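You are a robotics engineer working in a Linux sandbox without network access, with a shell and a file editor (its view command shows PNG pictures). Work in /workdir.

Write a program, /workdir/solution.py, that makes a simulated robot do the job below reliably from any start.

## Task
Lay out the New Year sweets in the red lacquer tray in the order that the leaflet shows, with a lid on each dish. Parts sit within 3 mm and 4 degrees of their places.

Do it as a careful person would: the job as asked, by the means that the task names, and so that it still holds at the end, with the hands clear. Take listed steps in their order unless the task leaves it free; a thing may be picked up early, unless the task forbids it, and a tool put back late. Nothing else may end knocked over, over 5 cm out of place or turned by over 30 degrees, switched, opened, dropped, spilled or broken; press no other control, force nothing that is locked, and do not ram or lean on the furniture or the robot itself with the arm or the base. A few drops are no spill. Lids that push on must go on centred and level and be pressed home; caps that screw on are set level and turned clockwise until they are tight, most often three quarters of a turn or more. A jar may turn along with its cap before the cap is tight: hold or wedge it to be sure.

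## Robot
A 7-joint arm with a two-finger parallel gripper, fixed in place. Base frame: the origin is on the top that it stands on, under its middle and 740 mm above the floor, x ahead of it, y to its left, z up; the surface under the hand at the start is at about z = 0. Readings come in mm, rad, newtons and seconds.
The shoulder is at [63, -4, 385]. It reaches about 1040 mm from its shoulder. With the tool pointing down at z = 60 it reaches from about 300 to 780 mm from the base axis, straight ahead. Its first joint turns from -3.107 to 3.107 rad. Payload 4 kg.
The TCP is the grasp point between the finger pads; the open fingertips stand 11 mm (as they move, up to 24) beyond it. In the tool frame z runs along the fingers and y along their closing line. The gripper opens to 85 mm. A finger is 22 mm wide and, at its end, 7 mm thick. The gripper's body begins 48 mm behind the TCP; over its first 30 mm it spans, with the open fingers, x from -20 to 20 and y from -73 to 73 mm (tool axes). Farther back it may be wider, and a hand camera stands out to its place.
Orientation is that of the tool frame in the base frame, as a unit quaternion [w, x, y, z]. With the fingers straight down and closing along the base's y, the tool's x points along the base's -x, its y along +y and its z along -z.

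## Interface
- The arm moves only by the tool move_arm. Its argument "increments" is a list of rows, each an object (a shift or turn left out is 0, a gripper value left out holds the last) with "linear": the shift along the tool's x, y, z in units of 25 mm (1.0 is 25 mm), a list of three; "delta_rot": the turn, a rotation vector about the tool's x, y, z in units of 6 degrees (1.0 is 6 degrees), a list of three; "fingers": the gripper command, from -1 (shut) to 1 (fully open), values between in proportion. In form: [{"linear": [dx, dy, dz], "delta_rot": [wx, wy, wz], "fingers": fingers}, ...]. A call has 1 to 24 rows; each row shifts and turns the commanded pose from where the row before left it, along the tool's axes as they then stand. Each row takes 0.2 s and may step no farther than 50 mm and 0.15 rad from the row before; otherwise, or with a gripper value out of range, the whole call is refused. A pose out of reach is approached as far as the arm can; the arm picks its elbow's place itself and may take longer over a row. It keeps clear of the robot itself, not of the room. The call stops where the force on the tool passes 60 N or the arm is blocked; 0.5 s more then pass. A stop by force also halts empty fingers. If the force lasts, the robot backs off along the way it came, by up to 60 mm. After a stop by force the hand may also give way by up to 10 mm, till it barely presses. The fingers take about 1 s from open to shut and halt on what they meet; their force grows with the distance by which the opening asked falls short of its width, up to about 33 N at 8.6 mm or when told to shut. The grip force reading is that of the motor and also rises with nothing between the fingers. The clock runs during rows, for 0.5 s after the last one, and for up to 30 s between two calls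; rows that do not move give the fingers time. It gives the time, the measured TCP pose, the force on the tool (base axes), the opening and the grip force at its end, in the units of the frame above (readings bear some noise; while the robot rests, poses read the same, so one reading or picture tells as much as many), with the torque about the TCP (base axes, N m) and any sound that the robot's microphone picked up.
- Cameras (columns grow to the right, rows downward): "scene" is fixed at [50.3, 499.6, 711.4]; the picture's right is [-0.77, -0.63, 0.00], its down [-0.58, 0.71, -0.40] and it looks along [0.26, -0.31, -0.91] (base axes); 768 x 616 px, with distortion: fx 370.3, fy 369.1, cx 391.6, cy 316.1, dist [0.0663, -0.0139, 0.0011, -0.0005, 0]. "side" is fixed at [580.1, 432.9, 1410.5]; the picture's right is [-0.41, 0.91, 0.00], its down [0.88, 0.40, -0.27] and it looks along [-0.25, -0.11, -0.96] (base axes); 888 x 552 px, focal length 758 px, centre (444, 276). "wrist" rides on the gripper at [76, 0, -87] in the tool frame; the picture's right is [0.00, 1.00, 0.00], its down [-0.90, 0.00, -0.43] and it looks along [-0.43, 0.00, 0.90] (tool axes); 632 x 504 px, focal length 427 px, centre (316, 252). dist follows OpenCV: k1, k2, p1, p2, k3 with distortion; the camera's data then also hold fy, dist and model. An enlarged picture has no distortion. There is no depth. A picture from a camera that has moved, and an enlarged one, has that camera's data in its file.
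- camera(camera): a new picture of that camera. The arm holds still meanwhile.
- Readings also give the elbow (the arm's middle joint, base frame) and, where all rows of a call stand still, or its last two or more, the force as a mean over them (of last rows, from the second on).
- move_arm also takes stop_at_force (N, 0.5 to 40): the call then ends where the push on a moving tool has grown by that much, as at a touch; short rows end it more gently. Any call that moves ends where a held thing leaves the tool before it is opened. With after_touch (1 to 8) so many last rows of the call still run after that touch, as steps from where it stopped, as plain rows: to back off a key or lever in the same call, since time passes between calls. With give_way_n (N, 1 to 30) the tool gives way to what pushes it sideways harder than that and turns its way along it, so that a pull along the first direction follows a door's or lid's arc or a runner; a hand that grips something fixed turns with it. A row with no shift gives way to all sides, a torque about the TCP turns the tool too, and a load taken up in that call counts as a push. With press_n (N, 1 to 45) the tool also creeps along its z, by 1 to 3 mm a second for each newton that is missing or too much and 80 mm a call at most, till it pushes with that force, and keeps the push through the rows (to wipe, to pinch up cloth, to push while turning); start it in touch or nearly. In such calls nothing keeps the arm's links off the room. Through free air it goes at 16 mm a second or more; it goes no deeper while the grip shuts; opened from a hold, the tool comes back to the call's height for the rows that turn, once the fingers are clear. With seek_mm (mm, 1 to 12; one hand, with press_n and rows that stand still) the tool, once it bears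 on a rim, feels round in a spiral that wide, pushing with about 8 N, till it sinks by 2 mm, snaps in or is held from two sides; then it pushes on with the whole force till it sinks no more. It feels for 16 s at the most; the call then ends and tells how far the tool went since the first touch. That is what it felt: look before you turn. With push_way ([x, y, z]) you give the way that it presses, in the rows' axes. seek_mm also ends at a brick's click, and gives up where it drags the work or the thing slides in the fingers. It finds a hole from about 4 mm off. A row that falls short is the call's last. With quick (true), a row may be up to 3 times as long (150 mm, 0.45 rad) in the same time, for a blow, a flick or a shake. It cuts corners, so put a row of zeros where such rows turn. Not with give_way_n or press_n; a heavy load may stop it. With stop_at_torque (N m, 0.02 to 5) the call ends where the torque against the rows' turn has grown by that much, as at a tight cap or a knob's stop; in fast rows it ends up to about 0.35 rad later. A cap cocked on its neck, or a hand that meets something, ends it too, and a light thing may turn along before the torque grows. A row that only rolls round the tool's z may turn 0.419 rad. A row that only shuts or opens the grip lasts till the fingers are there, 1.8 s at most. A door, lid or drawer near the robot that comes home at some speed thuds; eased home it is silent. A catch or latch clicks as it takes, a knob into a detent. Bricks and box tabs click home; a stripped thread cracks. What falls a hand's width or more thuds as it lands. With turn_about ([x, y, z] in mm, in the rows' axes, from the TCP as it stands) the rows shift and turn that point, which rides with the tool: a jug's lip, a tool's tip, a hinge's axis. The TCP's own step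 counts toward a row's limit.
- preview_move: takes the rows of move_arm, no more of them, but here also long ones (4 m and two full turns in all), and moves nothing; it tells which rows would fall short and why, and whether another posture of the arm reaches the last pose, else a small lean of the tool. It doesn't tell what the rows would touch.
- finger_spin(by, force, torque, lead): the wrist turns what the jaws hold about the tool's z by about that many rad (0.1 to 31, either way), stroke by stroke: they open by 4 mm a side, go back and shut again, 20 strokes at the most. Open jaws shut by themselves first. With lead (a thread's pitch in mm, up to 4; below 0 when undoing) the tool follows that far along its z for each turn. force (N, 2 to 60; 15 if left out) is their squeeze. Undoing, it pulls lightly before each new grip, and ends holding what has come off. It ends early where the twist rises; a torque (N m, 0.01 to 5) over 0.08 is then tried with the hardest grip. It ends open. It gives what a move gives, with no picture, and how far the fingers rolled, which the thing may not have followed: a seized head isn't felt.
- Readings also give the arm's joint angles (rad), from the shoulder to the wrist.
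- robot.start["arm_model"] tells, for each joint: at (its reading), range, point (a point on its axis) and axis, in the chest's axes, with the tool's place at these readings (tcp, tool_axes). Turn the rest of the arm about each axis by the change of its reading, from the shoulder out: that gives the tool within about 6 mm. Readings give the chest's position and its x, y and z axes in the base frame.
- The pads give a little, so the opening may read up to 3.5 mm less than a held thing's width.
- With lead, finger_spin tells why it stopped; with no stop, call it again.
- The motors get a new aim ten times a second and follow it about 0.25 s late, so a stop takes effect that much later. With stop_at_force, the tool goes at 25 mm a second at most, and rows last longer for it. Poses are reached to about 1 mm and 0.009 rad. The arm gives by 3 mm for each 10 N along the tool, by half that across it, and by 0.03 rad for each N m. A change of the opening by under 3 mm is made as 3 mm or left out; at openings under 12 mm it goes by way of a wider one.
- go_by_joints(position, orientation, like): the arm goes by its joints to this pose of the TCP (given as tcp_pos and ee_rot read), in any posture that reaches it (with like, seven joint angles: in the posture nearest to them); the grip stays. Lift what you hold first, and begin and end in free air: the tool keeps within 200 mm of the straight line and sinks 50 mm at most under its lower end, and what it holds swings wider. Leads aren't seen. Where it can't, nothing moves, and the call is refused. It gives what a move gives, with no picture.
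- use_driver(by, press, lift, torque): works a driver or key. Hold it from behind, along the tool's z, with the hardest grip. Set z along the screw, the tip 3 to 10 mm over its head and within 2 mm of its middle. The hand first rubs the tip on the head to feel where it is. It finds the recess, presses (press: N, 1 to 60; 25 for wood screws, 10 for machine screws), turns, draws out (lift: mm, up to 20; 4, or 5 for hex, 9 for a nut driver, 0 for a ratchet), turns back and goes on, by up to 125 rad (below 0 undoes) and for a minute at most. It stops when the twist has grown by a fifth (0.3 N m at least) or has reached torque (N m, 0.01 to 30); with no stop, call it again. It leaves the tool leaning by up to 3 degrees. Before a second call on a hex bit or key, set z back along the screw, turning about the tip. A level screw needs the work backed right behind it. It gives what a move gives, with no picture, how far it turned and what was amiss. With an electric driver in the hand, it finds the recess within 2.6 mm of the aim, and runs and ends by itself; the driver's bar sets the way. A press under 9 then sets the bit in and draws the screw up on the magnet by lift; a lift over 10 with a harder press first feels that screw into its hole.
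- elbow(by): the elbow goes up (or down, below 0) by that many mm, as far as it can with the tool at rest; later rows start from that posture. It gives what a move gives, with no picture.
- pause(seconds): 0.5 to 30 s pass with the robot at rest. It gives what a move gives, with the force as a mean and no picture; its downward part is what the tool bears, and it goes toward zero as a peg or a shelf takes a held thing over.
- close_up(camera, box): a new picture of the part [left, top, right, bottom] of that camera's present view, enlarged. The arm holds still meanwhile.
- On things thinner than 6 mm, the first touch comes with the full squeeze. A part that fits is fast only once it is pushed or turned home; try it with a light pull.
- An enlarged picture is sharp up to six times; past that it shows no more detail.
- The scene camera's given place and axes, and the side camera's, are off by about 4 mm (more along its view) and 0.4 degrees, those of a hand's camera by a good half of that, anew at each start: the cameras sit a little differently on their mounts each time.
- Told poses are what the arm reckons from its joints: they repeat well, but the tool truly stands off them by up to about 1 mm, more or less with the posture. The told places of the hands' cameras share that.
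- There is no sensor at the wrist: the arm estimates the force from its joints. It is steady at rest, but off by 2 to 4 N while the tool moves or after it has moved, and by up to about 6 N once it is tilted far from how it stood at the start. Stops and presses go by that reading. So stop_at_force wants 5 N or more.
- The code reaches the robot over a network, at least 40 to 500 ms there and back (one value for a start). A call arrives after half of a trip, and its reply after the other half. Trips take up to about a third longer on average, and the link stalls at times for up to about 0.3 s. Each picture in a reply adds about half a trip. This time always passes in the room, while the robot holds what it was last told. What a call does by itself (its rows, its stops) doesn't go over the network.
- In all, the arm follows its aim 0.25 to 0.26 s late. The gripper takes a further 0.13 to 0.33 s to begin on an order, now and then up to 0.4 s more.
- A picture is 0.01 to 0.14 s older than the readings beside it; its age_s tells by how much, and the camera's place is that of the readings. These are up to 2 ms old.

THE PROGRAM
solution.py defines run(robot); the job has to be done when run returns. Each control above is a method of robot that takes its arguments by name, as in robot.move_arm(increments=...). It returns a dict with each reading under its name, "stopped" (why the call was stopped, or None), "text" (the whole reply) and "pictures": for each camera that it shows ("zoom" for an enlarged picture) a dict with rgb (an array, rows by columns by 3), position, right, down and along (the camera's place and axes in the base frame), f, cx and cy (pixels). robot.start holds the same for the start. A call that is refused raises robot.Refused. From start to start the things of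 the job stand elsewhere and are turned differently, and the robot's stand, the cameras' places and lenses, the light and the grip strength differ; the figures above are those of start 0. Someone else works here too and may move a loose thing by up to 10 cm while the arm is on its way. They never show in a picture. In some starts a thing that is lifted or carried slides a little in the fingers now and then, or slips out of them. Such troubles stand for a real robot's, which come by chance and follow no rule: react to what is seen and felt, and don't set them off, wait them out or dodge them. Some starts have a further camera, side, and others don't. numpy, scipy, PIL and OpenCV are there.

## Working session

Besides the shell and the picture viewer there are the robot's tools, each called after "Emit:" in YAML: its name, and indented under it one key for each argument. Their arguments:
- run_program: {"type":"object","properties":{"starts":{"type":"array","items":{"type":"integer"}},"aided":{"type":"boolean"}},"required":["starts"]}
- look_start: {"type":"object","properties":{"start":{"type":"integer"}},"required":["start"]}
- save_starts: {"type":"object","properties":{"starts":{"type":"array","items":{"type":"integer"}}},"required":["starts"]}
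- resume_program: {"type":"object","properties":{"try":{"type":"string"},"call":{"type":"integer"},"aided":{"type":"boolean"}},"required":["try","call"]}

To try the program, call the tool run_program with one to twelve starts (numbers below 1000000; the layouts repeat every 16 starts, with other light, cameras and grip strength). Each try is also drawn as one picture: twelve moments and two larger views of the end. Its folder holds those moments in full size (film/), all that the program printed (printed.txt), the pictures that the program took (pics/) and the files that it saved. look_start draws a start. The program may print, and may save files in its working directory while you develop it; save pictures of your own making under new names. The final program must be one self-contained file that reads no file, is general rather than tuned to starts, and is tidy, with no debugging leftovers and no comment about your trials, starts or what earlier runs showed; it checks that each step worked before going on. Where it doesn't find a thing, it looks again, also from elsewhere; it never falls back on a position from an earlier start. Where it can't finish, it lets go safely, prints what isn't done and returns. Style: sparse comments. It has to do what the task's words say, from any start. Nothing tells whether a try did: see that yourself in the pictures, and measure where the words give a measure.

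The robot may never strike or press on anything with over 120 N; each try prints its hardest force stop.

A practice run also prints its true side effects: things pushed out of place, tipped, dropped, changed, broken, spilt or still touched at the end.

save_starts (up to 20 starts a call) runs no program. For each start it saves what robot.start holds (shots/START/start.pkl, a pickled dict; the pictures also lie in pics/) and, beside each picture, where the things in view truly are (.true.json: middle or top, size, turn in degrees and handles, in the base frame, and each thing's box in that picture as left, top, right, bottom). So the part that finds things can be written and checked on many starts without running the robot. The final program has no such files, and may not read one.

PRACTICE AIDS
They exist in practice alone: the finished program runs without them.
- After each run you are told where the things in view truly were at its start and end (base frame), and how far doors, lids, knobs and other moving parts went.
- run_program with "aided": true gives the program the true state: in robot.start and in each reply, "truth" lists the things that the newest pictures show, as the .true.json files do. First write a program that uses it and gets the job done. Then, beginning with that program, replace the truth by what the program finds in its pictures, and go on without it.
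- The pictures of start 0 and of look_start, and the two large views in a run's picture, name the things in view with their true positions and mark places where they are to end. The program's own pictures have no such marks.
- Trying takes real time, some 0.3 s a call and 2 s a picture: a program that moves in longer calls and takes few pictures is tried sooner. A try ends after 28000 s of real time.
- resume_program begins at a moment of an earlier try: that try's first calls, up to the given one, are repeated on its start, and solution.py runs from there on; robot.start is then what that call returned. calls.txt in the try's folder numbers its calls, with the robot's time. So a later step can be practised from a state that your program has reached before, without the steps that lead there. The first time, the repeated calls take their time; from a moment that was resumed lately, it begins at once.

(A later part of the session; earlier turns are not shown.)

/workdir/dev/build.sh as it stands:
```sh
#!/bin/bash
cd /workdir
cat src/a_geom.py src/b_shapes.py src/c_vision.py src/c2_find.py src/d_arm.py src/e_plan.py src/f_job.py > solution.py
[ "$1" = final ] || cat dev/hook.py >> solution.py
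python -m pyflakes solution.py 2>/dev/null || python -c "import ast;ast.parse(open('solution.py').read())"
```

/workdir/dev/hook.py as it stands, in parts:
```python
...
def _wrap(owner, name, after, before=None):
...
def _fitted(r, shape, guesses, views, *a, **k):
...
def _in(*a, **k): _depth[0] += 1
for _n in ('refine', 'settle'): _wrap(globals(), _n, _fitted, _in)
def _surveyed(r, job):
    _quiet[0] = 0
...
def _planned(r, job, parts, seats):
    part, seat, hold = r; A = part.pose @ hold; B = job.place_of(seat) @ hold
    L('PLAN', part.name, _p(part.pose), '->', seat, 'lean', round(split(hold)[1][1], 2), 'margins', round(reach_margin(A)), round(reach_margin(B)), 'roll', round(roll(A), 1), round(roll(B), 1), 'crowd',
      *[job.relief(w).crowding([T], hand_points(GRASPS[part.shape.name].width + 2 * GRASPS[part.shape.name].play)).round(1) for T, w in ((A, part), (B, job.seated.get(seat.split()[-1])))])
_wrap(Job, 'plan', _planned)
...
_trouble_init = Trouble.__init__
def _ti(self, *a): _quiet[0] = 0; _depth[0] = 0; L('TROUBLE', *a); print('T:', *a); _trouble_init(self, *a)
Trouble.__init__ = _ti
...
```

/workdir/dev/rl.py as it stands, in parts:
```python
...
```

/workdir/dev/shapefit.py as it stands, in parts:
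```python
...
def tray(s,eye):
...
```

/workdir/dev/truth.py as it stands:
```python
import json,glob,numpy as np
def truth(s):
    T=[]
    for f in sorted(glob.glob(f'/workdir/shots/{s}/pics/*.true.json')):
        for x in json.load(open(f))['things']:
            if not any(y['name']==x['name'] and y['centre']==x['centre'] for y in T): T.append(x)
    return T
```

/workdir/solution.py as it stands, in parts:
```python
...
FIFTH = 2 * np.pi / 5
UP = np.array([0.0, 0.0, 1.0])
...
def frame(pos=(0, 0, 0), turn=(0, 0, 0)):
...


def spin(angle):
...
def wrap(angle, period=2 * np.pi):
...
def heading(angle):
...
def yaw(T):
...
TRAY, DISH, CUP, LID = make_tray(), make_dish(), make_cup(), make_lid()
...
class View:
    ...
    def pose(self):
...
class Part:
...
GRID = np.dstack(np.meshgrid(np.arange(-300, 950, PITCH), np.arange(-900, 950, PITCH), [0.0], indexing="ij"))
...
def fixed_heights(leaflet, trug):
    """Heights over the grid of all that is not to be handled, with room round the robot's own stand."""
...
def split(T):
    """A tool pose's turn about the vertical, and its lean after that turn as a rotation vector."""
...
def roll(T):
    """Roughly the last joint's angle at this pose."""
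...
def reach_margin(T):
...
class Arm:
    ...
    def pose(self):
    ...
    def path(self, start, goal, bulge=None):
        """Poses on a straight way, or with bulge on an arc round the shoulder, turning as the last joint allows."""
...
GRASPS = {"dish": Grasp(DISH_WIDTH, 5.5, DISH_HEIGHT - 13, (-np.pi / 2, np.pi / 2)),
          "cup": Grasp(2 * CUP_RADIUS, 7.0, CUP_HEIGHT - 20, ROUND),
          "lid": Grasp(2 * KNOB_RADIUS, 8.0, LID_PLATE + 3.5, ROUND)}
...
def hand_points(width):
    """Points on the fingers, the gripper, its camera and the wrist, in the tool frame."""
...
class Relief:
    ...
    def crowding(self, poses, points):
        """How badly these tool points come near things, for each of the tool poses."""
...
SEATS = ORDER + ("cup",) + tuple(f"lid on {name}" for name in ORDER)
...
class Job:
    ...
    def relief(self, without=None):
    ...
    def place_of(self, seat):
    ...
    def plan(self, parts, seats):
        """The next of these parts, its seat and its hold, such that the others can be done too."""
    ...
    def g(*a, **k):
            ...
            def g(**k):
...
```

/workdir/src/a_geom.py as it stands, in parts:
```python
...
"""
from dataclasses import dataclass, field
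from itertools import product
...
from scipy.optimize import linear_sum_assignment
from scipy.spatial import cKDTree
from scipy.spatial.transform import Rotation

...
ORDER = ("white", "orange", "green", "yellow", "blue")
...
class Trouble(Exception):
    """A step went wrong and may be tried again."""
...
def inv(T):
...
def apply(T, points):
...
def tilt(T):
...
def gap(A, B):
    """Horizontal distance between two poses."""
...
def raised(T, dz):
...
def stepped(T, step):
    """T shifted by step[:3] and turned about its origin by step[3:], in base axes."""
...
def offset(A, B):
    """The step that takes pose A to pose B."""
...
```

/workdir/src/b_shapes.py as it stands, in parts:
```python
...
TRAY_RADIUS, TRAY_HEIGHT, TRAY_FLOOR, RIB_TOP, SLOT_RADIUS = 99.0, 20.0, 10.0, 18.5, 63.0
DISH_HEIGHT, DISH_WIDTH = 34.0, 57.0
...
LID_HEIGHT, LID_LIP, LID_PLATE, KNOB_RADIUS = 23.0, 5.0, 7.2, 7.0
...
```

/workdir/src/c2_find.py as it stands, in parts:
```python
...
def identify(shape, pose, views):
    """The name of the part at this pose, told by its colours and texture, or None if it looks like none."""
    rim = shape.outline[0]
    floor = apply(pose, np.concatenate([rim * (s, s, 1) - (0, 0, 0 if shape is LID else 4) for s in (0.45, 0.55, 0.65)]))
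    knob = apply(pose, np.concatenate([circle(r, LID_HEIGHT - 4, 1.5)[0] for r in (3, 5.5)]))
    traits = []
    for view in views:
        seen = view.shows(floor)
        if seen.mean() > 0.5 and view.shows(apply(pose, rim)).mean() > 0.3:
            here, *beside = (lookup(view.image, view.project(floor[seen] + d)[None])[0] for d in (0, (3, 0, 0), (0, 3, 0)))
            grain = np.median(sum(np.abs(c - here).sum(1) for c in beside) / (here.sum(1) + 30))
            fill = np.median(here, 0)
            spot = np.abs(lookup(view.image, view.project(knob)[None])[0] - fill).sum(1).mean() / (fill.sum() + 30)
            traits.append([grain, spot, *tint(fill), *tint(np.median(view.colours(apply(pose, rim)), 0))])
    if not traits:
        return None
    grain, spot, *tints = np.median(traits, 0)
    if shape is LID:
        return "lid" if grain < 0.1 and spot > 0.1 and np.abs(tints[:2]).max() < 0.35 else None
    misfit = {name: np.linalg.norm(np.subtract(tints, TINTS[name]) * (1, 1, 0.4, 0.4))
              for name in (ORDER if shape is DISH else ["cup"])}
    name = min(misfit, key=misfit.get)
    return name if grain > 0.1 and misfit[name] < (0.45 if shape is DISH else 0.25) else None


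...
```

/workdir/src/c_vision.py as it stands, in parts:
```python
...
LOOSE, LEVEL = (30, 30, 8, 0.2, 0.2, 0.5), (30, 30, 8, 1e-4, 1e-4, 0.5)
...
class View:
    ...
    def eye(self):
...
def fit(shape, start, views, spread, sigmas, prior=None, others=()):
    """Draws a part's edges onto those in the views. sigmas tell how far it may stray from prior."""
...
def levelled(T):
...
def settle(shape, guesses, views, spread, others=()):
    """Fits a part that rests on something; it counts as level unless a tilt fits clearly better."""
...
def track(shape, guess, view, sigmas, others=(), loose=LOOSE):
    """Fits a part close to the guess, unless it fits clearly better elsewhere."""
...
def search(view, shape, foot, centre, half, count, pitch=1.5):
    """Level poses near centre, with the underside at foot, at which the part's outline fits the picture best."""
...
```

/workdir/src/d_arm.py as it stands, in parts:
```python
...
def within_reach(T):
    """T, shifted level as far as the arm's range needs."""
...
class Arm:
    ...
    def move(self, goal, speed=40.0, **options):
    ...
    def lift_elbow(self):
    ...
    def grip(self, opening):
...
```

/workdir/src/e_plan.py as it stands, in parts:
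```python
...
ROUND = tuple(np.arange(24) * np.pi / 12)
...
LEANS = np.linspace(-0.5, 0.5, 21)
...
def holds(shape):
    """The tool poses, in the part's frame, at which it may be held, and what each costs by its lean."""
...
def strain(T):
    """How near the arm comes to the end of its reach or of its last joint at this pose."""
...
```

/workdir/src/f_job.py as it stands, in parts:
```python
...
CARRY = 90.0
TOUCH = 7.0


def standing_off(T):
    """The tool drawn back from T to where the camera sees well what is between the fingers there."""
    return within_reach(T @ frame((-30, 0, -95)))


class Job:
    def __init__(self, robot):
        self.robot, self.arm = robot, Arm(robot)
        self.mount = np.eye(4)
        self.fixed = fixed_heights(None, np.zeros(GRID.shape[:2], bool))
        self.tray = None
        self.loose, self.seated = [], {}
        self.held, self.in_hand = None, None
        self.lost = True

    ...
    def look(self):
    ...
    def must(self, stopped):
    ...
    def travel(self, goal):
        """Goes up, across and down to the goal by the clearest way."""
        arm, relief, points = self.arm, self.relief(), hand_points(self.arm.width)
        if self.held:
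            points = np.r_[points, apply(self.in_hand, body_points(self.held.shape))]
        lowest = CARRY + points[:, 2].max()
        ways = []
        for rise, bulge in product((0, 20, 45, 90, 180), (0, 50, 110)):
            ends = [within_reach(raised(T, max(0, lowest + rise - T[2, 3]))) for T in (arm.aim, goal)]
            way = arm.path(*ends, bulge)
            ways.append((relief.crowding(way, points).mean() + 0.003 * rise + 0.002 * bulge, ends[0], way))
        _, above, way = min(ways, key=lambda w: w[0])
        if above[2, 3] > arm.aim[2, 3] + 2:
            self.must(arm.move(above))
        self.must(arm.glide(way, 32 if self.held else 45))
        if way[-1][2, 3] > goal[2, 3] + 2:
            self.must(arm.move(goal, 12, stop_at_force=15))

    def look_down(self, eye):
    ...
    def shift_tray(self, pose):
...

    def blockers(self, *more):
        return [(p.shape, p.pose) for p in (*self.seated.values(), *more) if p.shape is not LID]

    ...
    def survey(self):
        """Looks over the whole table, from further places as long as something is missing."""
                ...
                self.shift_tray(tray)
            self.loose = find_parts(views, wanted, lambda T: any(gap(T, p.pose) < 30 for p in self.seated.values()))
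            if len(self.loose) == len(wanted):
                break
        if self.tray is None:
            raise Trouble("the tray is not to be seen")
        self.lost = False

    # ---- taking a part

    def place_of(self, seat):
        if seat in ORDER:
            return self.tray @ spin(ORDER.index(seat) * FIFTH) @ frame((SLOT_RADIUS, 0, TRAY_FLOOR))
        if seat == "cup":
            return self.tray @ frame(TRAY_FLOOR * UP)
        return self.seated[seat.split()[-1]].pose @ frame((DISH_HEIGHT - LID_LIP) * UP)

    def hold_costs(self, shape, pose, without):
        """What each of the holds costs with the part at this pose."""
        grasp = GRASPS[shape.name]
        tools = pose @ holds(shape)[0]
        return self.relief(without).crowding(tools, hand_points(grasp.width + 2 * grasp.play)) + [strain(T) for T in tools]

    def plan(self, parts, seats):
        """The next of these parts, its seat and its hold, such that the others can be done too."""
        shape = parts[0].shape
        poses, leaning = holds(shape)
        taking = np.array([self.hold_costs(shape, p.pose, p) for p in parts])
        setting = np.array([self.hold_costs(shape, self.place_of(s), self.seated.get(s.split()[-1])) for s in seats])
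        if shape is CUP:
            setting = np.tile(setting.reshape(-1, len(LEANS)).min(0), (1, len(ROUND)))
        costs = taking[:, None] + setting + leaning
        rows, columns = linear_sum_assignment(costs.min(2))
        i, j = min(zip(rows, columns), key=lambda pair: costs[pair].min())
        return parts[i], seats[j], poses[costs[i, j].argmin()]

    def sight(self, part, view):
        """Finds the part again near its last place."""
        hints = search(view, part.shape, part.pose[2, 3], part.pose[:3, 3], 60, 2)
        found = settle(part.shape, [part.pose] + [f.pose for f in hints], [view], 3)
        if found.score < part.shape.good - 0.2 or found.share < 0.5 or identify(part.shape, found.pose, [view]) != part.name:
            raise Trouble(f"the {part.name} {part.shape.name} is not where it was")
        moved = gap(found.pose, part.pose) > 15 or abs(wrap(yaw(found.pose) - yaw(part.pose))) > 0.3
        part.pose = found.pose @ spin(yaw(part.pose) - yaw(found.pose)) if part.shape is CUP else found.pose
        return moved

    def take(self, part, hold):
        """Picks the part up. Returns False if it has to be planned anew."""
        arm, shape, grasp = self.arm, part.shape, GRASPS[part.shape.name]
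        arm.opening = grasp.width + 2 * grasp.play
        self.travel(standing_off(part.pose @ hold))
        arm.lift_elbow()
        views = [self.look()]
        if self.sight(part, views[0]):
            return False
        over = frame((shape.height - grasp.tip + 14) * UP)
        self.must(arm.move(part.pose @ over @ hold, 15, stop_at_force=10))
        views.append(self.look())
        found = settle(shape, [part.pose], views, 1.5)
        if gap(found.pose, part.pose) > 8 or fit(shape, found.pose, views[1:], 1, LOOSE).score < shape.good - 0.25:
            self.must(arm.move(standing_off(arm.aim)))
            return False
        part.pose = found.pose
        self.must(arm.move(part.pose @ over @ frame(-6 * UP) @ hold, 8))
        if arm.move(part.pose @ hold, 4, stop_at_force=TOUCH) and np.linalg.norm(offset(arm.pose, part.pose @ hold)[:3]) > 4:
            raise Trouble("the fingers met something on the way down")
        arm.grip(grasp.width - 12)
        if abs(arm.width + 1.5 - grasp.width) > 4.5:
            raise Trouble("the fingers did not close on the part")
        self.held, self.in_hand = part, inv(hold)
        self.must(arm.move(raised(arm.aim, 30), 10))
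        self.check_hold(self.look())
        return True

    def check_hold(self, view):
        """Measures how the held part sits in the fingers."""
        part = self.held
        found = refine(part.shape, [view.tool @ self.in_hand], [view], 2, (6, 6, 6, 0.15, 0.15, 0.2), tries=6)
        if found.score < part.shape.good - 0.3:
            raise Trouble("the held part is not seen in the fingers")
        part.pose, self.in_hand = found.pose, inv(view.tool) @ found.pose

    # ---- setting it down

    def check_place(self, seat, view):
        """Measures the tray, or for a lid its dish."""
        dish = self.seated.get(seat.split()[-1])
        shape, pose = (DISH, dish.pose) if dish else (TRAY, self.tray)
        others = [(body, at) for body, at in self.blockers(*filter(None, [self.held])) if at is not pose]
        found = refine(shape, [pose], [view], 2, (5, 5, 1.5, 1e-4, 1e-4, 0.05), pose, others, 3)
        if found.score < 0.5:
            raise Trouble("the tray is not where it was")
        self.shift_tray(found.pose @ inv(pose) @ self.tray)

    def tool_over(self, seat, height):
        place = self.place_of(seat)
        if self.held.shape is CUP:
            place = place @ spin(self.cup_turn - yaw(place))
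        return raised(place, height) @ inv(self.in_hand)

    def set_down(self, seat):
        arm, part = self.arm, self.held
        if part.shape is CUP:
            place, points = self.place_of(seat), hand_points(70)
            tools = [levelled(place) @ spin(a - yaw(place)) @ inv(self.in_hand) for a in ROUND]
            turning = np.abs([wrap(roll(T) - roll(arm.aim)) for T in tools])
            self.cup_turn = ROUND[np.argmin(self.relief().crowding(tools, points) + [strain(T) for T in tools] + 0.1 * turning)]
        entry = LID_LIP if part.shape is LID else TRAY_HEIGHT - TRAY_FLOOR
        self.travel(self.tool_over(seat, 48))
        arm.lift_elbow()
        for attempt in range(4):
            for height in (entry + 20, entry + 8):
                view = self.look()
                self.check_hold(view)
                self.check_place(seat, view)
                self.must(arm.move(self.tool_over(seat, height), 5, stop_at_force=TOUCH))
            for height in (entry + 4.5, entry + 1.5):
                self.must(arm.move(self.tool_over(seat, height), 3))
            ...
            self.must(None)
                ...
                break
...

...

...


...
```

```bash
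cd /workdir/dev; cat > p1.py <<'E'
import sys; sys.path.insert(0,'/workdir/dev')
from truth import truth
exec(open('/workdir/solution.py').read().split('# ==== dev')[0])
np.set_printoptions(precision=1,suppress=True,linewidth=200)
def shape_of(n): return TRAY if 'lacq' in n else CUP if 'cup' in n else LID if n.endswith('lid') else DISH if n.endswith('dish') else None
def tpose(x): return frame(np.array(x['centre'])-UP*shape_of(x['name']).height/2)@spin(np.radians(x['yaw']))
class R: start=dict(ee_rot=[0,0,1,0],tcp_pos=[300,0,300],width=85)
for s in range(16):
    T=truth(s); j=Job(R)
    tr=[x for x in T if 'lacq' in x['name']][0]; j.tray=tpose(tr)@spin(np.pi/2+FIFTH/2)
    back=0 if tr['centre'][1]>100 else -np.pi/4
    lf=[x for x in T if 'leaf' in x['name']]
    if lf: j.fixed=fixed_heights((frame(np.array(lf[0]['centre'])*(1,1,0)-98*heading(back))@spin(back),215,1.72),np.zeros(GRID.shape[:2],bool))
    j.tray=j.tray@spin(np.round(wrap(back+np.pi-yaw(j.tray))/FIFTH)*FIFTH)
    for x in T:
        sh=shape_of(x['name'])
        if sh and sh is not TRAY: j.loose.append(Part(x['name'].split()[0] if sh is DISH else sh.name,sh,tpose(x)))
    out=[]
    while len(j.seated)<11:
        seats=[k for k in SEATS if k not in j.seated]; name=seats[0].split()[0]
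        p,seat,h=j.plan([p for p in j.loose if p.name==name],seats if name=='lid' else seats[:1])
        A,B=p.pose@h,j.place_of(seat)@h; g=GRASPS[p.shape.name]; hp=hand_points(g.width+2*g.play)
        c=(j.relief(p).crowding([A],hp)[0],j.relief(j.seated.get(seat.split()[-1])).crowding([B],hp)[0])
        m=(reach_margin(A),reach_margin(B))
        if min(m)<6 or max(c)>12 or max(abs(roll(A)),abs(roll(B)))>2.9: out.append('%s lean %.2f m %d %d c %d %d roll %.1f %.1f'%(p.name,split(h)[1][1],*m,*c,roll(A),roll(B)))
        p.pose=j.place_of(seat); j.loose.remove(p); j.seated[seat]=p
    print(s,out)
E
./build.sh; python p1.py
```

```text
0 []
1 []
2 []
3 []
4 []
5 []
6 []
7 []
8 ['orange lean -0.10 m 2 29 c 0 1 roll 1.8 1.8']
9 []
10 []
11 []
12 []
13 []
14 []
15 ['white lean 0.10 m 99 6 c 0 67 roll -2.1 -2.4']
```

```bash
cd /workdir/dev; cat > p2.py <<'E'
exec(open('p1.py').read().split('for s in range')[0])
for s in range(16):
    T=truth(s); j=Job(R)
    tr=[x for x in T if 'lacq' in x['name']][0]; j.tray=tpose(tr)@spin(np.pi/2+FIFTH/2)
    hp=hand_points(68); H,c=holds(DISH)
    out=[]
    for k,n in enumerate(ORDER):
        P=j.place_of(n); cost=j.hold_costs(DISH,P,None)+c; i=cost.argmin(); W=apply(P@H[i],hp)
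        d=np.maximum.reduce([W[:,0]-100,W[:,1]-210,W[:,2]-100])
        if cost[i]>3: out.append((P[:2,3].round(),round(np.degrees(yaw(P))),round(cost[i]),'lean',round(split(H[i])[1][1],2),'plate',d.min().round(),hp[d.argmin()].round()))
    if out: print(s,tr['centre'],out)
E
python p2.py; ls /workdir/runs/006_start31/pics | head -12
```

```text
1 [345.0, -116.0, 10.0] [(array([286., -94.]), 160, 5, 'lean', np.float64(-0.35), 'plate', np.float64(97.0), array([ 20.,  79., -49.]))]
4 [279.0, 191.0, 10.0] [(array([220., 169.]), -160, 4, 'lean', np.float64(0.25), 'plate', np.float64(33.0), array([-20.,  79., -49.]))]
6 [358.0, -48.0, 10.0] [(array([295., -50.]), -178, 4, 'lean', np.float64(-0.25), 'plate', np.float64(116.0), array([-20.,  79., -49.]))]
14 [339.0, -119.0, 10.0] [(array([283., -90.]), 153, 5, 'lean', np.float64(-0.35), 'plate', np.float64(115.0), array([-20., -79., -49.]))]
15 [238.0, 218.0, 10.0] [(array([177., 201.]), -164, 70, 'lean', np.float64(0.1), 'plate', np.float64(-2.0), array([-20.,  79., -49.])), (array([236., 155.]), -92, 3, 'lean', np.float64(0.1), 'plate', np.float64(41.0), array([104., -24., -74.]))]
000_scene.json
000_scene.png
000_side.json
000_side.png
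000_wrist.json
000_wrist.png
003_wrist.json
003_wrist.png
006_wrist.json
006_wrist.png
008_wrist.json
008_wrist.png
```

```bash
cd /workdir && python - <<'E'
s=open('src/f_job.py').read()
a=s.index("    # ---- taking a part")
s=s[:a]+'''    # ---- taking a part

    def dish_under(self, seat):
        return self.seated[seat.split()[-1]] if seat.startswith("lid") else None

    def place_of(self, seat):
        if seat in ORDER:
            return self.tray @ spin(ORDER.index(seat) * FIFTH) @ frame((SLOT_RADIUS, 0, TRAY_FLOOR))
        if seat == "cup":
            return self.tray @ frame(TRAY_FLOOR * UP)
        return raised(self.dish_under(seat).pose, DISH_HEIGHT - LID_LIP)

    def awkwardness(self, shape, tools, without):
        grasp = GRASPS[shape.name]
        return self.relief(without).crowding(tools, hand_points(grasp.width + 2 * grasp.play)) + [strain(T) for T in tools]

    def plan(self, parts, seats):
        """The next of these parts, its seat and its hold, such that the others can be done too."""
        shape = parts[0].shape
        poses, leaning = holds(shape)
        taking = np.array([self.awkwardness(shape, p.pose @ poses, p) for p in parts])
        setting = np.array([self.awkwardness(shape, self.place_of(s) @ poses, self.dish_under(s)) for s in seats])
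        if shape is CUP:
            setting = np.tile(setting.reshape(-1, len(LEANS)).min(0), (1, len(ROUND)))
        costs = taking[:, None] + setting + leaning
        for part, hold in self.failed_holds:
            if part.shape is shape:
                alike = np.array([np.linalg.norm(offset(hold, T)[3:]) < 0.25 for T in poses])
                costs += 3 * alike * np.array([gap(p.pose, part.pose) < 20 for p in parts])[:, None, None]
        rows, columns = linear_sum_assignment(costs.min(2))
        i, j = min(zip(rows, columns), key=lambda pair: costs[pair].min())
        return parts[i], seats[j], poses[costs[i, j].argmin()]

    def sight(self, part, view):
        """Finds the part again near its last place. Returns whether it lies much as it was thought to."""
        hints = search(view, part.shape, part.pose[2, 3], part.pose[:3, 3], 60, 2)
        found = settle(part.shape, [part.pose] + [f.pose for f in hints], [view], 3, self.blockers(part))
        if found.score < part.shape.good - 0.22 or found.share < 0.5 or identify(part.shape, found.pose, [view]) != part.name:
            raise Trouble(f"the {label(part.name)} is not where it was")
        if part.shape is CUP:
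            found.pose = found.pose @ spin(yaw(part.pose) - yaw(found.pose))
        change, part.pose = offset(part.pose, found.pose), found.pose
        return np.linalg.norm(change[:3]) < 15 and np.linalg.norm(change[3:]) < 0.25

    def take(self, part, hold):
        """Picks the part up. Returns False if it lies otherwise than planned for."""
        arm, shape, grasp = self.arm, part.shape, GRASPS[part.shape.name]
        arm.opening = grasp.width + 2 * grasp.play
        self.travel(standing_off(part.pose @ hold))
        arm.lift_elbow()
        views = [self.look()]
        if not self.sight(part, views[0]):
            return False
        over = frame((shape.height - grasp.tip + 14) * UP)
        self.must(arm.move(part.pose @ over @ hold, 15, stop_at_force=10))
        views.append(self.look())
        found = settle(shape, [part.pose], views, 1.5, self.blockers(part))
        if gap(found.pose, part.pose) > 8 or fit(shape, found.pose, views[1:], 1, LOOSE).score < shape.good - 0.3:
            self.must(arm.move(standing_off(arm.aim)))
            return False
        part.pose = found.pose
        self.must(arm.move(part.pose @ over @ frame(-6 * UP) @ hold, 8, stop_at_force=TOUCH))
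        arm.move(part.pose @ hold, 4, stop_at_force=TOUCH)
        if np.linalg.norm(offset(arm.pose, part.pose @ hold)[:3]) > 4.5:
            raise Trouble("the fingers did not get down round the part")
        reached = arm.pose
        arm.grip(grasp.width - 12)
        if abs(arm.width + 0.5 - grasp.width) > 3.5:
            raise Trouble("the fingers did not close on the part")
        self.held, self.origin = part, part.pose
        self.in_hand = frame((inv(reached) @ part.pose @ hold)[:3, 3] * (1, 0, 1)) @ inv(hold)
        self.must(arm.move(raised(arm.aim, 30), 10))
        self.check_hold(self.look(), (2, 2, 2, 0.02, 0.02, 0.04))
        return True

    def check_hold(self, view, sigmas):
        """Measures how the held part sits in the fingers."""
        part = self.held
        found = track(part.shape, view.tool @ self.in_hand, view, sigmas)
        if found.score < part.shape.good - 0.35:
            raise Trouble("the held part is not seen in the fingers")
        part.pose, self.in_hand = found.pose, inv(view.tool) @ found.pose

    # ---- setting it down

    def check_place(self, view, sigmas, dish=None):
        """Measures where the tray stands, by the tray itself or by one of its dishes."""
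        shape, pose = (DISH, dish.pose) if dish else (TRAY, self.tray)
        others = self.blockers(dish) + ([(self.held.shape, self.held.pose)] if self.held else [])
        found = track(shape, pose, view, sigmas, others, (10, 10, 1.0, 1e-4, 1e-4, 0.2))
        if found.score < 0.5:
            raise Trouble("the tray is not where it was")
        self.shift_tray(levelled(found.pose) @ inv(pose) @ self.tray)

    def set_down(self, seat):
        arm, part, dish = self.arm, self.held, self.dish_under(seat)
        entry = LID_LIP if dish else TRAY_HEIGHT - TRAY_FLOOR
        turn = np.eye(4)
        if part.shape is CUP:
            tools = [self.place_of(seat) @ spin(a) @ inv(self.in_hand) for a in ROUND]
            turning = np.abs([wrap(roll(T) - roll(arm.aim)) for T in tools])
            turn = spin(ROUND[np.argmin(self.awkwardness(CUP, tools, part) + 0.1 * turning)])

        def over(height, aside=(0, 0)):
            return self.place_of(seat) @ frame((*aside, height)) @ turn @ inv(self.in_hand)

        for aside in ((0, 0), (0, 0), (1, 0), (-1, 0), (0, 1), (0, -1)):
            behind = over(0) @ frame((-38, 0, -50))
            self.travel(within_reach(raised(behind, max(0, over(52)[2, 3] - behind[2, 3]))))
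            arm.lift_elbow()
            for sigmas, heights in ((ROUGH, (52, entry + 20)), (FINE, (entry + 8, entry + 4.5, entry + 1.5))):
                view = self.look()
                self.check_hold(view, UNMOVED)
                self.check_place(view, sigmas, dish)
                if reach_margin(over(0)) < -1:
                    raise Trouble("its place is out of reach with this hold")
                for height in heights:
                    self.must(arm.move(over(height, aside), 3 + height / 4, stop_at_force=10))
            arm.move(over(-5, aside), 2, stop_at_force=TOUCH)
            self.must(None)
            if offset(over(0), arm.pose)[2] < 0.5 * entry:
                break
            self.must(arm.move(raised(arm.aim, 25), 8))
        else:
            raise Trouble(f"the {label(seat)} does not go into its place")
        self.let_go()
        self.loose.remove(part)
        self.seated[seat], part.pose = part, self.place_of(seat)
        self.must(arm.move(standing_off(raised(arm.aim, -30))))
        view = self.look()
        if not dish:
            self.check_place(view, ROUGH)
        self.verify(seat, [view])

    def let_go(self):
        grasp = GRASPS[self.held.shape.name]
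        self.held.pose, self.held = self.arm.pose @ self.in_hand, None
        self.arm.grip(grasp.width + 10)
        self.must(self.arm.move(raised(self.arm.aim, 30), 8))

    def verify(self, seat, views):
        """Measures the part in this seat. If no view shows it well in place, it counts as loose again."""
        part, place = self.seated[seat], self.place_of(seat)
        for view in views:
            found = track(part.shape, place, view, (1.5, 1.5, 0.7, 0.003, 0.003, 0.03), self.blockers(part))
            miss = offset(place, found.pose)
            seen = found.score > part.shape.good - 0.32
            turned = abs(miss[5]) > 0.055 and part.shape is not CUP
            if seen and np.hypot(*miss[:2]) < 2.4 and miss[2] < 2.2 and tilt(found.pose) < 0.045 and not turned:
                part.pose = stepped(place, miss * (1, 1, 0, 0, 0, 1))
                return
        del self.seated[seat]
        part.pose = found.pose if seen else place
        self.loose.append(part)
        raise Misplaced(f"the {label(seat)} does not sit right")

    def inspect(self):
        """Checks the lids and the cup from above; the lids bear witness for their dishes."""
        views = [self.look_down(self.tray[:3, 3] + 300 * UP + 30 * heading(a)) for a in (0, np.pi)]
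        self.check_place(views[0], ROUGH)
        for seat in [s for s in self.seated if f"lid on {s}" not in self.seated]:
            self.verify(seat, views)

    # ---- the whole

    def recover(self):
        """Sets down what is held where it came from and draws the open hand up."""
        arm = self.arm
        arm.grip(arm.opening)
        if self.held and arm.width > GRASPS[self.held.shape.name].width - 6:
            try:
                self.travel(within_reach(raised(self.origin, 25) @ inv(self.in_hand)))
            except Trouble:
                pass
            for _ in range(4):
                if arm.move(raised(arm.aim, -40), 5, stop_at_force=TOUCH):
                    break
        self.held = None
        arm.grip(arm.width + 10)
        arm.move(raised(arm.aim, 60), 10, stop_at_force=20)

    def open_seats(self):
        """The seats still to fill, in order, but for those given up and the lids of missing dishes."""
        return [s for s in SEATS if s not in self.seated and self.failures[s.split()[0]] < 8 * (1 + s.startswith("lid"))
                and (not s.startswith("lid") or s.split()[-1] in self.seated)]

    def do_next(self, seats):
        name = seats[0].split()[0]
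        for _ in range(4):
            parts = [p for p in self.loose if p.name == name]
            if not parts:
                self.failures[name] += 3
                raise Trouble(f"the {label(name)} is not to be found")
            part, seat, hold = self.plan(parts, seats if name == "lid" else seats[:1])
            try:
                if self.take(part, hold):
                    return self.set_down(seat)
            except Trouble:
                self.failed_holds.append((Part(part.name, part.shape, self.origin if self.held else part.pose), hold))
                raise
        raise Trouble(f"the {label(name)} cannot be made out clearly")

    def run(self):
        while sum(self.failures.values()) < 40 and self.failures["looking"] < 5:
            step = "looking"
            try:
                if self.lost:
                    self.survey()
                seats = self.open_seats()
                if not seats:
                    self.inspect()
                    break
                step = seats[0].split()[0]
                self.do_next(seats)
            except (Trouble, self.robot.Refused) as trouble:
                print(f"Trying again: {trouble}")
                self.failures[step] += 1
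                if not isinstance(trouble, Misplaced):
                    self.recover()
                    self.lost = True
        self.arm.move(within_reach(raised(self.arm.aim, max(0, 250 - self.arm.aim[2, 3]))), stop_at_force=20)
        undone = [label(seat) for seat in SEATS if seat not in self.seated]
        print("Not done: " + ", ".join(undone) if undone else "All is in place.")


def run(robot):
    Job(robot).run()
'''
s=s.replace('''TOUCH = 7.0

''','''TOUCH = 7.0
# How far something may be from where it is expected: in x, y, z and about them.
ROUGH, FINE = (2, 2, 1.0, 1e-4, 1e-4, 0.02), (0.4, 0.4, 0.3, 1e-4, 1e-4, 0.005)
UNMOVED = (0.3, 0.3, 0.3, 0.005, 0.005, 0.006)


class Misplaced(Trouble):
    """A part was let go and does not sit right."""


def label(name):
    return f"{name} dish" if name.split()[-1] in ORDER else name

''')
s=s.replace('''        self.held, self.in_hand = None, None
''','''        self.held, self.in_hand, self.origin = None, None, None
        self.failures, self.failed_holds = Counter(), []
''')
s=s.replace('''    def blockers(self, *more):
        return [(p.shape, p.pose) for p in (*self.seated.values(), *more) if p.shape is not LID]''','''    def blockers(self, part):
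        """The parts in the tray that may hide some of this one."""
        return [(p.shape, p.pose) for p in self.seated.values()
                if p is not part and p.shape is not LID and not (part and part.shape is LID and p.shape is DISH)]''')
s=s.replace('''        lowest = CARRY + points[:, 2].max()
''','''        near = gap(arm.aim, goal) < 70 and np.linalg.norm(offset(arm.aim, goal)[3:]) < 0.3
        lowest = max(arm.aim[2, 3], goal[2, 3]) if near else CARRY + points[:, 2].max()
''')
open('src/f_job.py','w').write(s)
s=open('src/a_geom.py').read()
s=s.replace("from dataclasses import dataclass, field","from collections import Counter\nfrom dataclasses import dataclass").replace("from scipy.spatial import cKDTree\n","")
open('src/a_geom.py','w').write(s)
s=open('src/c2_find.py').read()
s=s.replace('''        return "lid" if grain < 0.1 and spot > 0.1 and np.abs(tints[:2]).max() < 0.35 else None''','''        clear = grain < 0.1 and np.abs(tints[:2]).max() < 0.35
        return "lid" if spot > 0.1 and (clear or pose[2, 3] > 25) else None''')
open('src/c2_find.py','w').write(s)
s=open('dev/hook.py').read()
s=s.replace("for _n in ('refine', 'settle'): _wrap(globals(), _n, _fitted, _in)","for _n in ('refine', 'settle'): _wrap(globals(), _n, _fitted, _in)\n_wrap(globals(), 'track', lambda r, sh, g, v, *a, **k: _fitted(r, sh, [g], [v]), _in)")
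s=s.replace("; print('T:', *a)","").replace("(B, job.seated.get(seat.split()[-1]))","(B, job.dish_under(seat))")
open('dev/hook.py','w').write(s)
E
dev/build.sh
```

```text
(no output)
```

Emit:
run_program:
  starts: [31,33,34,35]
  aided: true

```text
start 31: the program ran to its end; ended at 1438 s after 743 calls; force stops 0; side effects: none; picture: runs/009_start31/film.png
truly, at the start (base frame, mm): red lacquer tray middle [238.0, 218.0, 10.0], turned -2.0 degrees; white sweet dish middle [171.0, 603.0, 25.0], turned -128.0 degrees; clear petal lid middle [383.0, 24.0, 20.0], turned 60.0 degrees; orange sweet dish middle [341.0, 612.0, 25.0], turned -123.0 degrees; clear petal lid middle [311.0, -93.0, 20.0], turned -96.0 degrees; green sweet dish middle [236.0, 474.0, 25.0], turned 176.0 degrees; clear petal lid middle [285.0, -184.0, 20.0], turned 90.0 degrees; yellow sweet dish middle [378.0, 404.0, 25.0], turned -3.0 degrees; clear petal lid middle [194.0, -4.0, 20.0], turned -91.0 degrees; blue sweet dish middle [348.0, 506.0, 25.0], turned -91.0 degrees; clear petal lid middle [193.0, -92.0, 20.0], turned -91.0 degrees; gold lotus seed cup middle [142.0, 424.0, 37.0], turned -170.0 degrees; sweet dish board middle [281.0, 507.0, 4.0], turned -91.0 degrees
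truly, at the end (base frame, mm): red lacquer tray middle [238.0, 218.0, 10.0], turned -2.0 degrees; white sweet dish middle [167.0, 605.0, 25.0], turned -127.0 degrees; clear petal lid middle [201.0, 271.0, 50.0], turned 124.0 degrees; orange sweet dish middle [236.0, 154.0, 27.0], turned -92.0 degrees; clear petal lid middle [296.0, 196.0, 50.0], turned -19.0 degrees; green sweet dish middle [297.0, 196.0, 27.0], turned -20.0 degrees; clear petal lid middle [275.0, 268.0, 50.0], turned 52.0 degrees; yellow sweet dish middle [275.0, 268.0, 27.0], turned 52.0 degrees; clear petal lid middle [194.0, -4.0, 20.0], turned -91.0 degrees; blue sweet dish middle [202.0, 271.0, 27.0], turned 124.0 degrees; clear petal lid middle [235.0, 153.0, 50.0], turned -92.0 degrees; gold lotus seed cup middle [237.0, 218.0, 41.0], turned 116.0 degrees; sweet tray leaflet middle [525.0, 370.0, 133.0], turned -90.0 degrees; dish lid board middle [260.0, -93.0, 4.0], turned -91.0 degrees; sweet dish board middle [281.0, 507.0, 4.0], turned -91.0 degrees
Trying again: the arm fell short
Trying again: the arm fell short
Trying again: the arm fell short
Trying again: the arm fell short
Trying again: the arm fell short
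Trying again: the arm fell short
Trying again: the arm fell short
Trying again: the arm fell short
Not done: white dish, lid on white dish

start 33: the program ran to its end; ended at 723 s after 383 calls; force stops 0; side effects: none; picture: runs/009_start33/film.png
truly, at the start (base frame, mm): red lacquer tray middle [345.0, -116.0, 10.0], turned -38.0 degrees; white sweet dish middle [534.0, 255.0, 25.0], turned -136.0 degrees; clear petal lid middle [258.0, -293.0, 19.0], turned -10.0 degrees; orange sweet dish middle [640.0, 122.0, 25.0], turned -141.0 degrees; clear petal lid middle [151.0, -376.0, 20.0], turned -138.0 degrees; green sweet dish middle [487.0, 170.0, 25.0], turned -141.0 degrees; clear petal lid middle [86.0, -435.0, 20.0], turned -138.0 degrees; yellow sweet dish middle [498.0, -7.0, 25.0], turned -6.0 degrees; clear petal lid middle [126.0, -218.0, 20.0], turned -138.0 degrees; blue sweet dish middle [572.0, 66.0, 25.0], turned -141.0 degrees; clear petal lid middle [25.0, -292.0, 20.0], turned 35.0 degrees; gold lotus seed cup middle [397.0, 93.0, 39.0], turned -27.0 degrees; sweet tray leaflet middle [614.0, -181.0, 133.0], turned -133.0 degrees; sweet dish board middle [530.0, 118.0, 4.0], turned -141.0 degrees
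truly, at the end (base frame, mm): red lacquer tray middle [345.0, -116.0, 10.0], turned -38.0 degrees; white sweet dish middle [286.0, -95.0, 27.0], turned 160.0 degrees; clear petal lid middle [404.0, -100.0, 50.0], turned 15.0 degrees; orange sweet dish middle [306.0, -166.0, 27.0], turned -129.0 degrees; clear petal lid middle [306.0, -166.0, 50.0], turned -129.0 degrees; green sweet dish middle [379.0, -169.0, 27.0], turned -56.0 degrees; clear petal lid middle [285.0, -95.0, 50.0], turned 160.0 degrees; yellow sweet dish middle [405.0, -100.0, 27.0], turned 16.0 degrees; clear petal lid middle [380.0, -169.0, 50.0], turned -55.0 degrees; blue sweet dish middle [348.0, -54.0, 27.0], turned 88.0 degrees; clear petal lid middle [347.0, -54.0, 50.0], turned 88.0 degrees; gold lotus seed cup middle [345.0, -117.0, 41.0], turned -62.0 degrees; sweet tray leaflet middle [614.0, -181.0, 133.0], turned -133.0 degrees; dish lid board middle [106.0, -327.0, 4.0], turned -138.0 degrees; sweet dish board middle [530.0, 118.0, 4.0], turned -141.0 degrees
Trying again: it slipped out of the fingers
All is in place.

start 34: the program ran to its end; ended at 1907 s after 936 calls; force stops 0; side effects: none; picture: runs/009_start34/film.png
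truly, at the start (base frame, mm): red lacquer tray middle [331.0, 265.0, 10.0], turned -85.0 degrees; white sweet dish middle [239.0, 658.0, 25.0], turned 125.0 degrees; clear petal lid middle [386.0, 79.0, 17.0], turned 118.0 degrees; orange sweet dish middle [397.0, 693.0, 23.0], turned -66.0 degrees; clear petal lid middle [389.0, -62.0, 20.0], turned -90.0 degrees; green sweet dish middle [255.0, 550.0, 25.0], turned -90.0 degrees; clear petal lid middle [389.0, -150.0, 20.0], turned -90.0 degrees; yellow sweet dish middle [363.0, 466.0, 25.0], turned 91.0 degrees; clear petal lid middle [231.0, 61.0, 20.0], turned -107.0 degrees; blue sweet dish middle [389.0, 550.0, 25.0], turned -90.0 degrees; clear petal lid middle [269.0, -116.0, 20.0], turned -94.0 degrees; gold lotus seed cup middle [185.0, 435.0, 37.0], turned 49.0 degrees; sweet dish board middle [322.0, 550.0, 4.0], turned -90.0 degrees; sweet tray leaflet middle [570.0, 401.0, 133.0], turned -90.0 degrees
truly, at the end (base frame, mm): red lacquer tray middle [332.0, 265.0, 10.0], turned -85.0 degrees; white sweet dish middle [269.0, 261.0, 27.0], turned -175.0 degrees; clear petal lid middle [270.0, 261.0, 50.0], turned -175.0 degrees; orange sweet dish middle [394.0, 602.0, 25.0], turned -73.0 degrees; clear petal lid middle [386.0, 232.0, 50.0], turned -32.0 degrees; green sweet dish middle [385.0, 232.0, 27.0], turned -32.0 degrees; clear petal lid middle [381.0, 307.0, 50.0], turned 41.0 degrees; yellow sweet dish middle [381.0, 306.0, 27.0], turned 41.0 degrees; clear petal lid middle [231.0, 61.0, 20.0], turned -107.0 degrees; blue sweet dish middle [391.0, 542.0, 25.0], turned -84.0 degrees; clear petal lid middle [269.0, -116.0, 20.0], turned -94.0 degrees; gold lotus seed cup middle [332.0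, 266.0, 41.0], turned 52.0 degrees; sweet tray leaflet middle [570.0, 401.0, 133.0], turned -90.0 degrees; sweet dish board middle [322.0, 550.0, 4.0], turned -90.0 degrees; dish lid board middle [322.0, -62.0, 4.0], turned -90.0 degrees
Trying again: it slipped out of the fingers
Trying again: the fingers did not get down round the part
Trying again: the fingers did not get down round the part
Trying again: the fingers did not get down round the part
Trying again: the fingers did not get down round the part
Trying again: the fingers did not get down round the part
Trying again: the fingers did not get down round the part
Trying again: the fingers did not get down round the part
Trying again: it slipped out of the fingers
Trying again: the fingers did not close on the part
Trying again: the fingers did not close on the part
Trying again: the fingers did not close on the part
Trying again: the fingers did not close on the part
Trying again: the fingers did not close on the part
Trying again: the fingers did not close on the part
Trying again: the fingers did not close on the part
Trying again: the fingers did not close on the part
Not done: orange dish, blue dish, lid on orange dish, lid on blue dish

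start 35: the program ran to its end; ended at 768 s after 373 calls; force stops 0; side effects: none; picture: runs/009_start35/film.png
truly, at the start (base frame, mm): red lacquer tray middle [396.0, -32.0, 10.0], turned -150.0 degrees; white sweet dish middle [627.0, 348.0, 24.0], turned 3.0 degrees; clear petal lid middle [347.0, -255.0, 20.0], turned -110.0 degrees; orange sweet dish middle [706.0, 244.0, 25.0], turned -90.0 degrees; clear petal lid middle [238.0, -330.0, 20.0], turned 48.0 degrees; green sweet dish middle [569.0, 209.0, 25.0], turned -135.0 degrees; clear petal lid middle [197.0, -418.0, 20.0], turned -138.0 degrees; yellow sweet dish middle [602.0, 52.0, 25.0], turned -135.0 degrees; clear petal lid middle [215.0, -136.0, 20.0], turned -169.0 degrees; blue sweet dish middle [664.0, 114.0, 25.0], turned -135.0 degrees; clear petal lid middle [107.0, -267.0, 20.0], turned -12.0 degrees; gold lotus seed cup middle [530.0, 134.0, 39.0], turned -154.0 degrees; dish lid board middle [184.0, -272.0, 4.0], turned -135.0 degrees; yellow t-shirt middle [17.0, -470.0, 37.0], its own corners (two of the hem, then the upper outer ends) [[70.0, -411.0, 6.0], [25.0, -467.0, 6.0], [-87.0, -435.0, 6.0], [110.0, -485.0, 6.0]], the middle of its top edge [-58.0, -513.0, 10.0], 21% lying open; blue washing trug middle [13.0, -461.0, 43.0], turned 135.0 degrees
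truly, at the end (base frame, mm): red lacquer tray middle [397.0, -32.0, 10.0], turned -150.0 degrees; white sweet dish middle [367.0, 23.0, 27.0], turned 120.0 degrees; clear petal lid middle [390.0, -94.0, 50.0], turned -96.0 degrees; orange sweet dish middle [337.0, -44.0, 27.0], turned -168.0 degrees; clear petal lid middle [367.0, 22.0, 50.0], turned 120.0 degrees; green sweet dish middle [390.0, -94.0, 27.0], turned -96.0 degrees; clear petal lid middle [456.0, -58.0, 50.0], turned -24.0 degrees; yellow sweet dish middle [455.0, -57.0, 27.0], turned -24.0 degrees; clear petal lid middle [337.0, -44.0, 50.0], turned -169.0 degrees; blue sweet dish middle [440.0, 14.0, 27.0], turned 48.0 degrees; clear petal lid middle [440.0, 13.0, 50.0], turned 48.0 degrees; gold lotus seed cup middle [398.0, -31.0, 41.0], turned -169.0 degrees; dish lid board middle [184.0, -272.0, 4.0], turned -135.0 degrees; sweet tray leaflet middle [719.0, -86.0, 133.0], turned -135.0 degrees; sweet dish board middle [617.0, 161.0, 4.0], turned -135.0 degrees
Trying again: the lid cannot be made out clearly
All is in place.
```

```bash
cd /workdir
f=runs/009_start31/log.txt; n=$(grep -n TROUBLE $f | head -1 | cut -d: -f1); grep -E "^PLAN white" $f | cut -c1-160; sed -n "$((n-6)),$((n+2))p" $f | cut -c1-230; grep -B1 TROUBLE $f | grep mv | cut -c1-170
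```

```text
PLAN white [ 169.21  603.99    8.97 -128.35    0.9 ] -> white lean 0.1 margins 98 7 roll -2.1 -2.4 crowd [0.] [67.2]
PLAN white [ 168.99  604.9     5.96 -127.72    1.9 ] -> white lean -0.1 margins 99 7 roll 1.0 0.7 crowd [0.] [70.2]
PLAN white [ 168.92  604.9     7.31 -128.17    1.65] -> white lean 0.1 margins 97 6 roll -2.1 -2.4 crowd [0.] [68.9]
PLAN white [ 166.    605.75    8.98 -126.9     1.9 ] -> white lean -0.1 margins 105 7 roll 1.1 0.7 crowd [0.] [71.6]
PLAN white [ 165.41  605.19    8.95 -127.2     0.79] -> white lean 0.1 margins 102 6 roll -2.1 -2.4 crowd [0.] [68.9]
PLAN white [ 166.3   606.78    6.46 -127.3     3.88] -> white lean -0.1 margins 120 7 roll 1.0 0.7 crowd [0.] [71.6]
PLAN white [ 166.14  605.38    7.6  -127.36    1.59] -> white lean 0.1 margins 97 6 roll -2.1 -2.4 crowd [0.] [68.9]
PLAN white [ 166.26  605.89    6.36 -127.75    2.45] -> white lean 0.35 margins 46 74 roll -2.2 -2.6 crowd [0.] [77.9]
  fit pic19 tray [ 237.36  218.53    0.17 -163.77    0.  ] score 0.69 share 0.53 d [-0.5  0.3  0.2] [ 0.  -0.   0.1] err [-0.64  0.53  0.17  0.23  0.  ]
    mv n4 t98 [175.6 203.7 104.4] miss [-0.6  0.2  0.4] [ 0.1  0.1 -0.2] F [ 1. -1. -0.] w 57.0 q [ 0.2 -0.6 -1.8] 
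    mv n4 t100 [176.2 203.7  82.2] miss [-0.   0.2  0.2] [ 0.1  0.1 -0.2] F [-0.  0. -1.] w 57.0 q [ 0.1 -0.6 -1.8] 
  fit pic20 dish [ 176.09  201.23   40.52 -164.03    0.  ] score 1.00 share 0.80 d [0. 0. 0.] [-0. -0.  0.] err [-0.87  1.21  0.52 -0.03  0.  ]
  fit pic20 tray [ 237.42  218.5     0.19 -163.74    0.  ] score 0.73 share 0.39 d [ 0.1 -0.   0. ] [-0. -0.  0.] err [-0.58  0.5   0.19  0.26  0.  ]
    mv n3 t101 [176.1 203.6  79.9] miss [-0.2  0.2  9.9] [ 0.   0.  -0.2] F [-0.  2. -0.] w 57.0 q [ 0.1 -0.6 -1.8] the arm fell short
TROUBLE the arm fell short
    mv n1 t102 [176.2 203.7  80.1] miss [0.1 0.1 0.2] [ 0.1  0.1 -0. ] F [-0.  2. -0.] w 57.0 q [ 0.1 -0.6 -1.8] 
    mv n3 t103 [176.1 203.4 137.4] miss [-0.1 -0.3  0.7] [0.1 0.  0.5] F [-0.  0. -1.] w 57.0 q [ 0.4 -0.5 -1.8] 
    mv n3 t101 [176.1 203.6  79.9] miss [-0.2  0.2  9.9] [ 0.   0.  -0.2] F [-0.  2. -0.] w 57.0 q [ 0.1 -0.6 -1.8] the arm fell short
    mv n3 t218 [176.4 202.4  79.7] miss [-0.   0.1 10.1] [ 0.3 -0.   0.1] F [ 0. -0.  0.] w 57.0 q [0.1 0.3 0.4] the arm fell short
    mv n3 t333 [176.7 203.4  80.1] miss [ 0.3  0.4 10.8] [ 0.1 -0.1 -0.1] F [ 1.  0. -1.] w 57.0 q [ 0.1 -0.4 -2. ] the arm fell short
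    mv n3 t452 [176.3 202.3  79.4] miss [-0.1 -0.8  9.5] [ 0.1 -0.1  0. ] F [ 0. -2.  0.] w 57.0 q [0.1 0.3 0.4] the arm fell short
    mv n3 t566 [176.2 203.1  80.8] miss [-0.3  0.5 11.8] [0.  0.1 0. ] F [-0. -1.  1.] w 57.0 q [ 0.1 -0.5 -1.9] the arm fell short
    mv n3 t724 [176.4 203.   79.5] miss [ 0.1  0.2 10.5] [ 0.1  0.2 -0.4] F [-0. -1.  0.] w 57.0 q [ 0.1 -0.   0.8] the arm fell short
    mv n3 t839 [176.3 203.9  80.1] miss [ 0.2  0.2 10.5] [-0.2 -0.2  0. ] F [-1. -2. -1.] w 57.0 q [ 0.1 -0.2 -2.2] the arm fell short
    mv n3 t963 [175.  208.   84.5] miss [ 0.1 -0.1 15. ] [-0.2  0.4 -0.1] F [ 0. -2.  0.] w 57.3 q [ 0.4 -0.2 -2.3] the arm fell short
```

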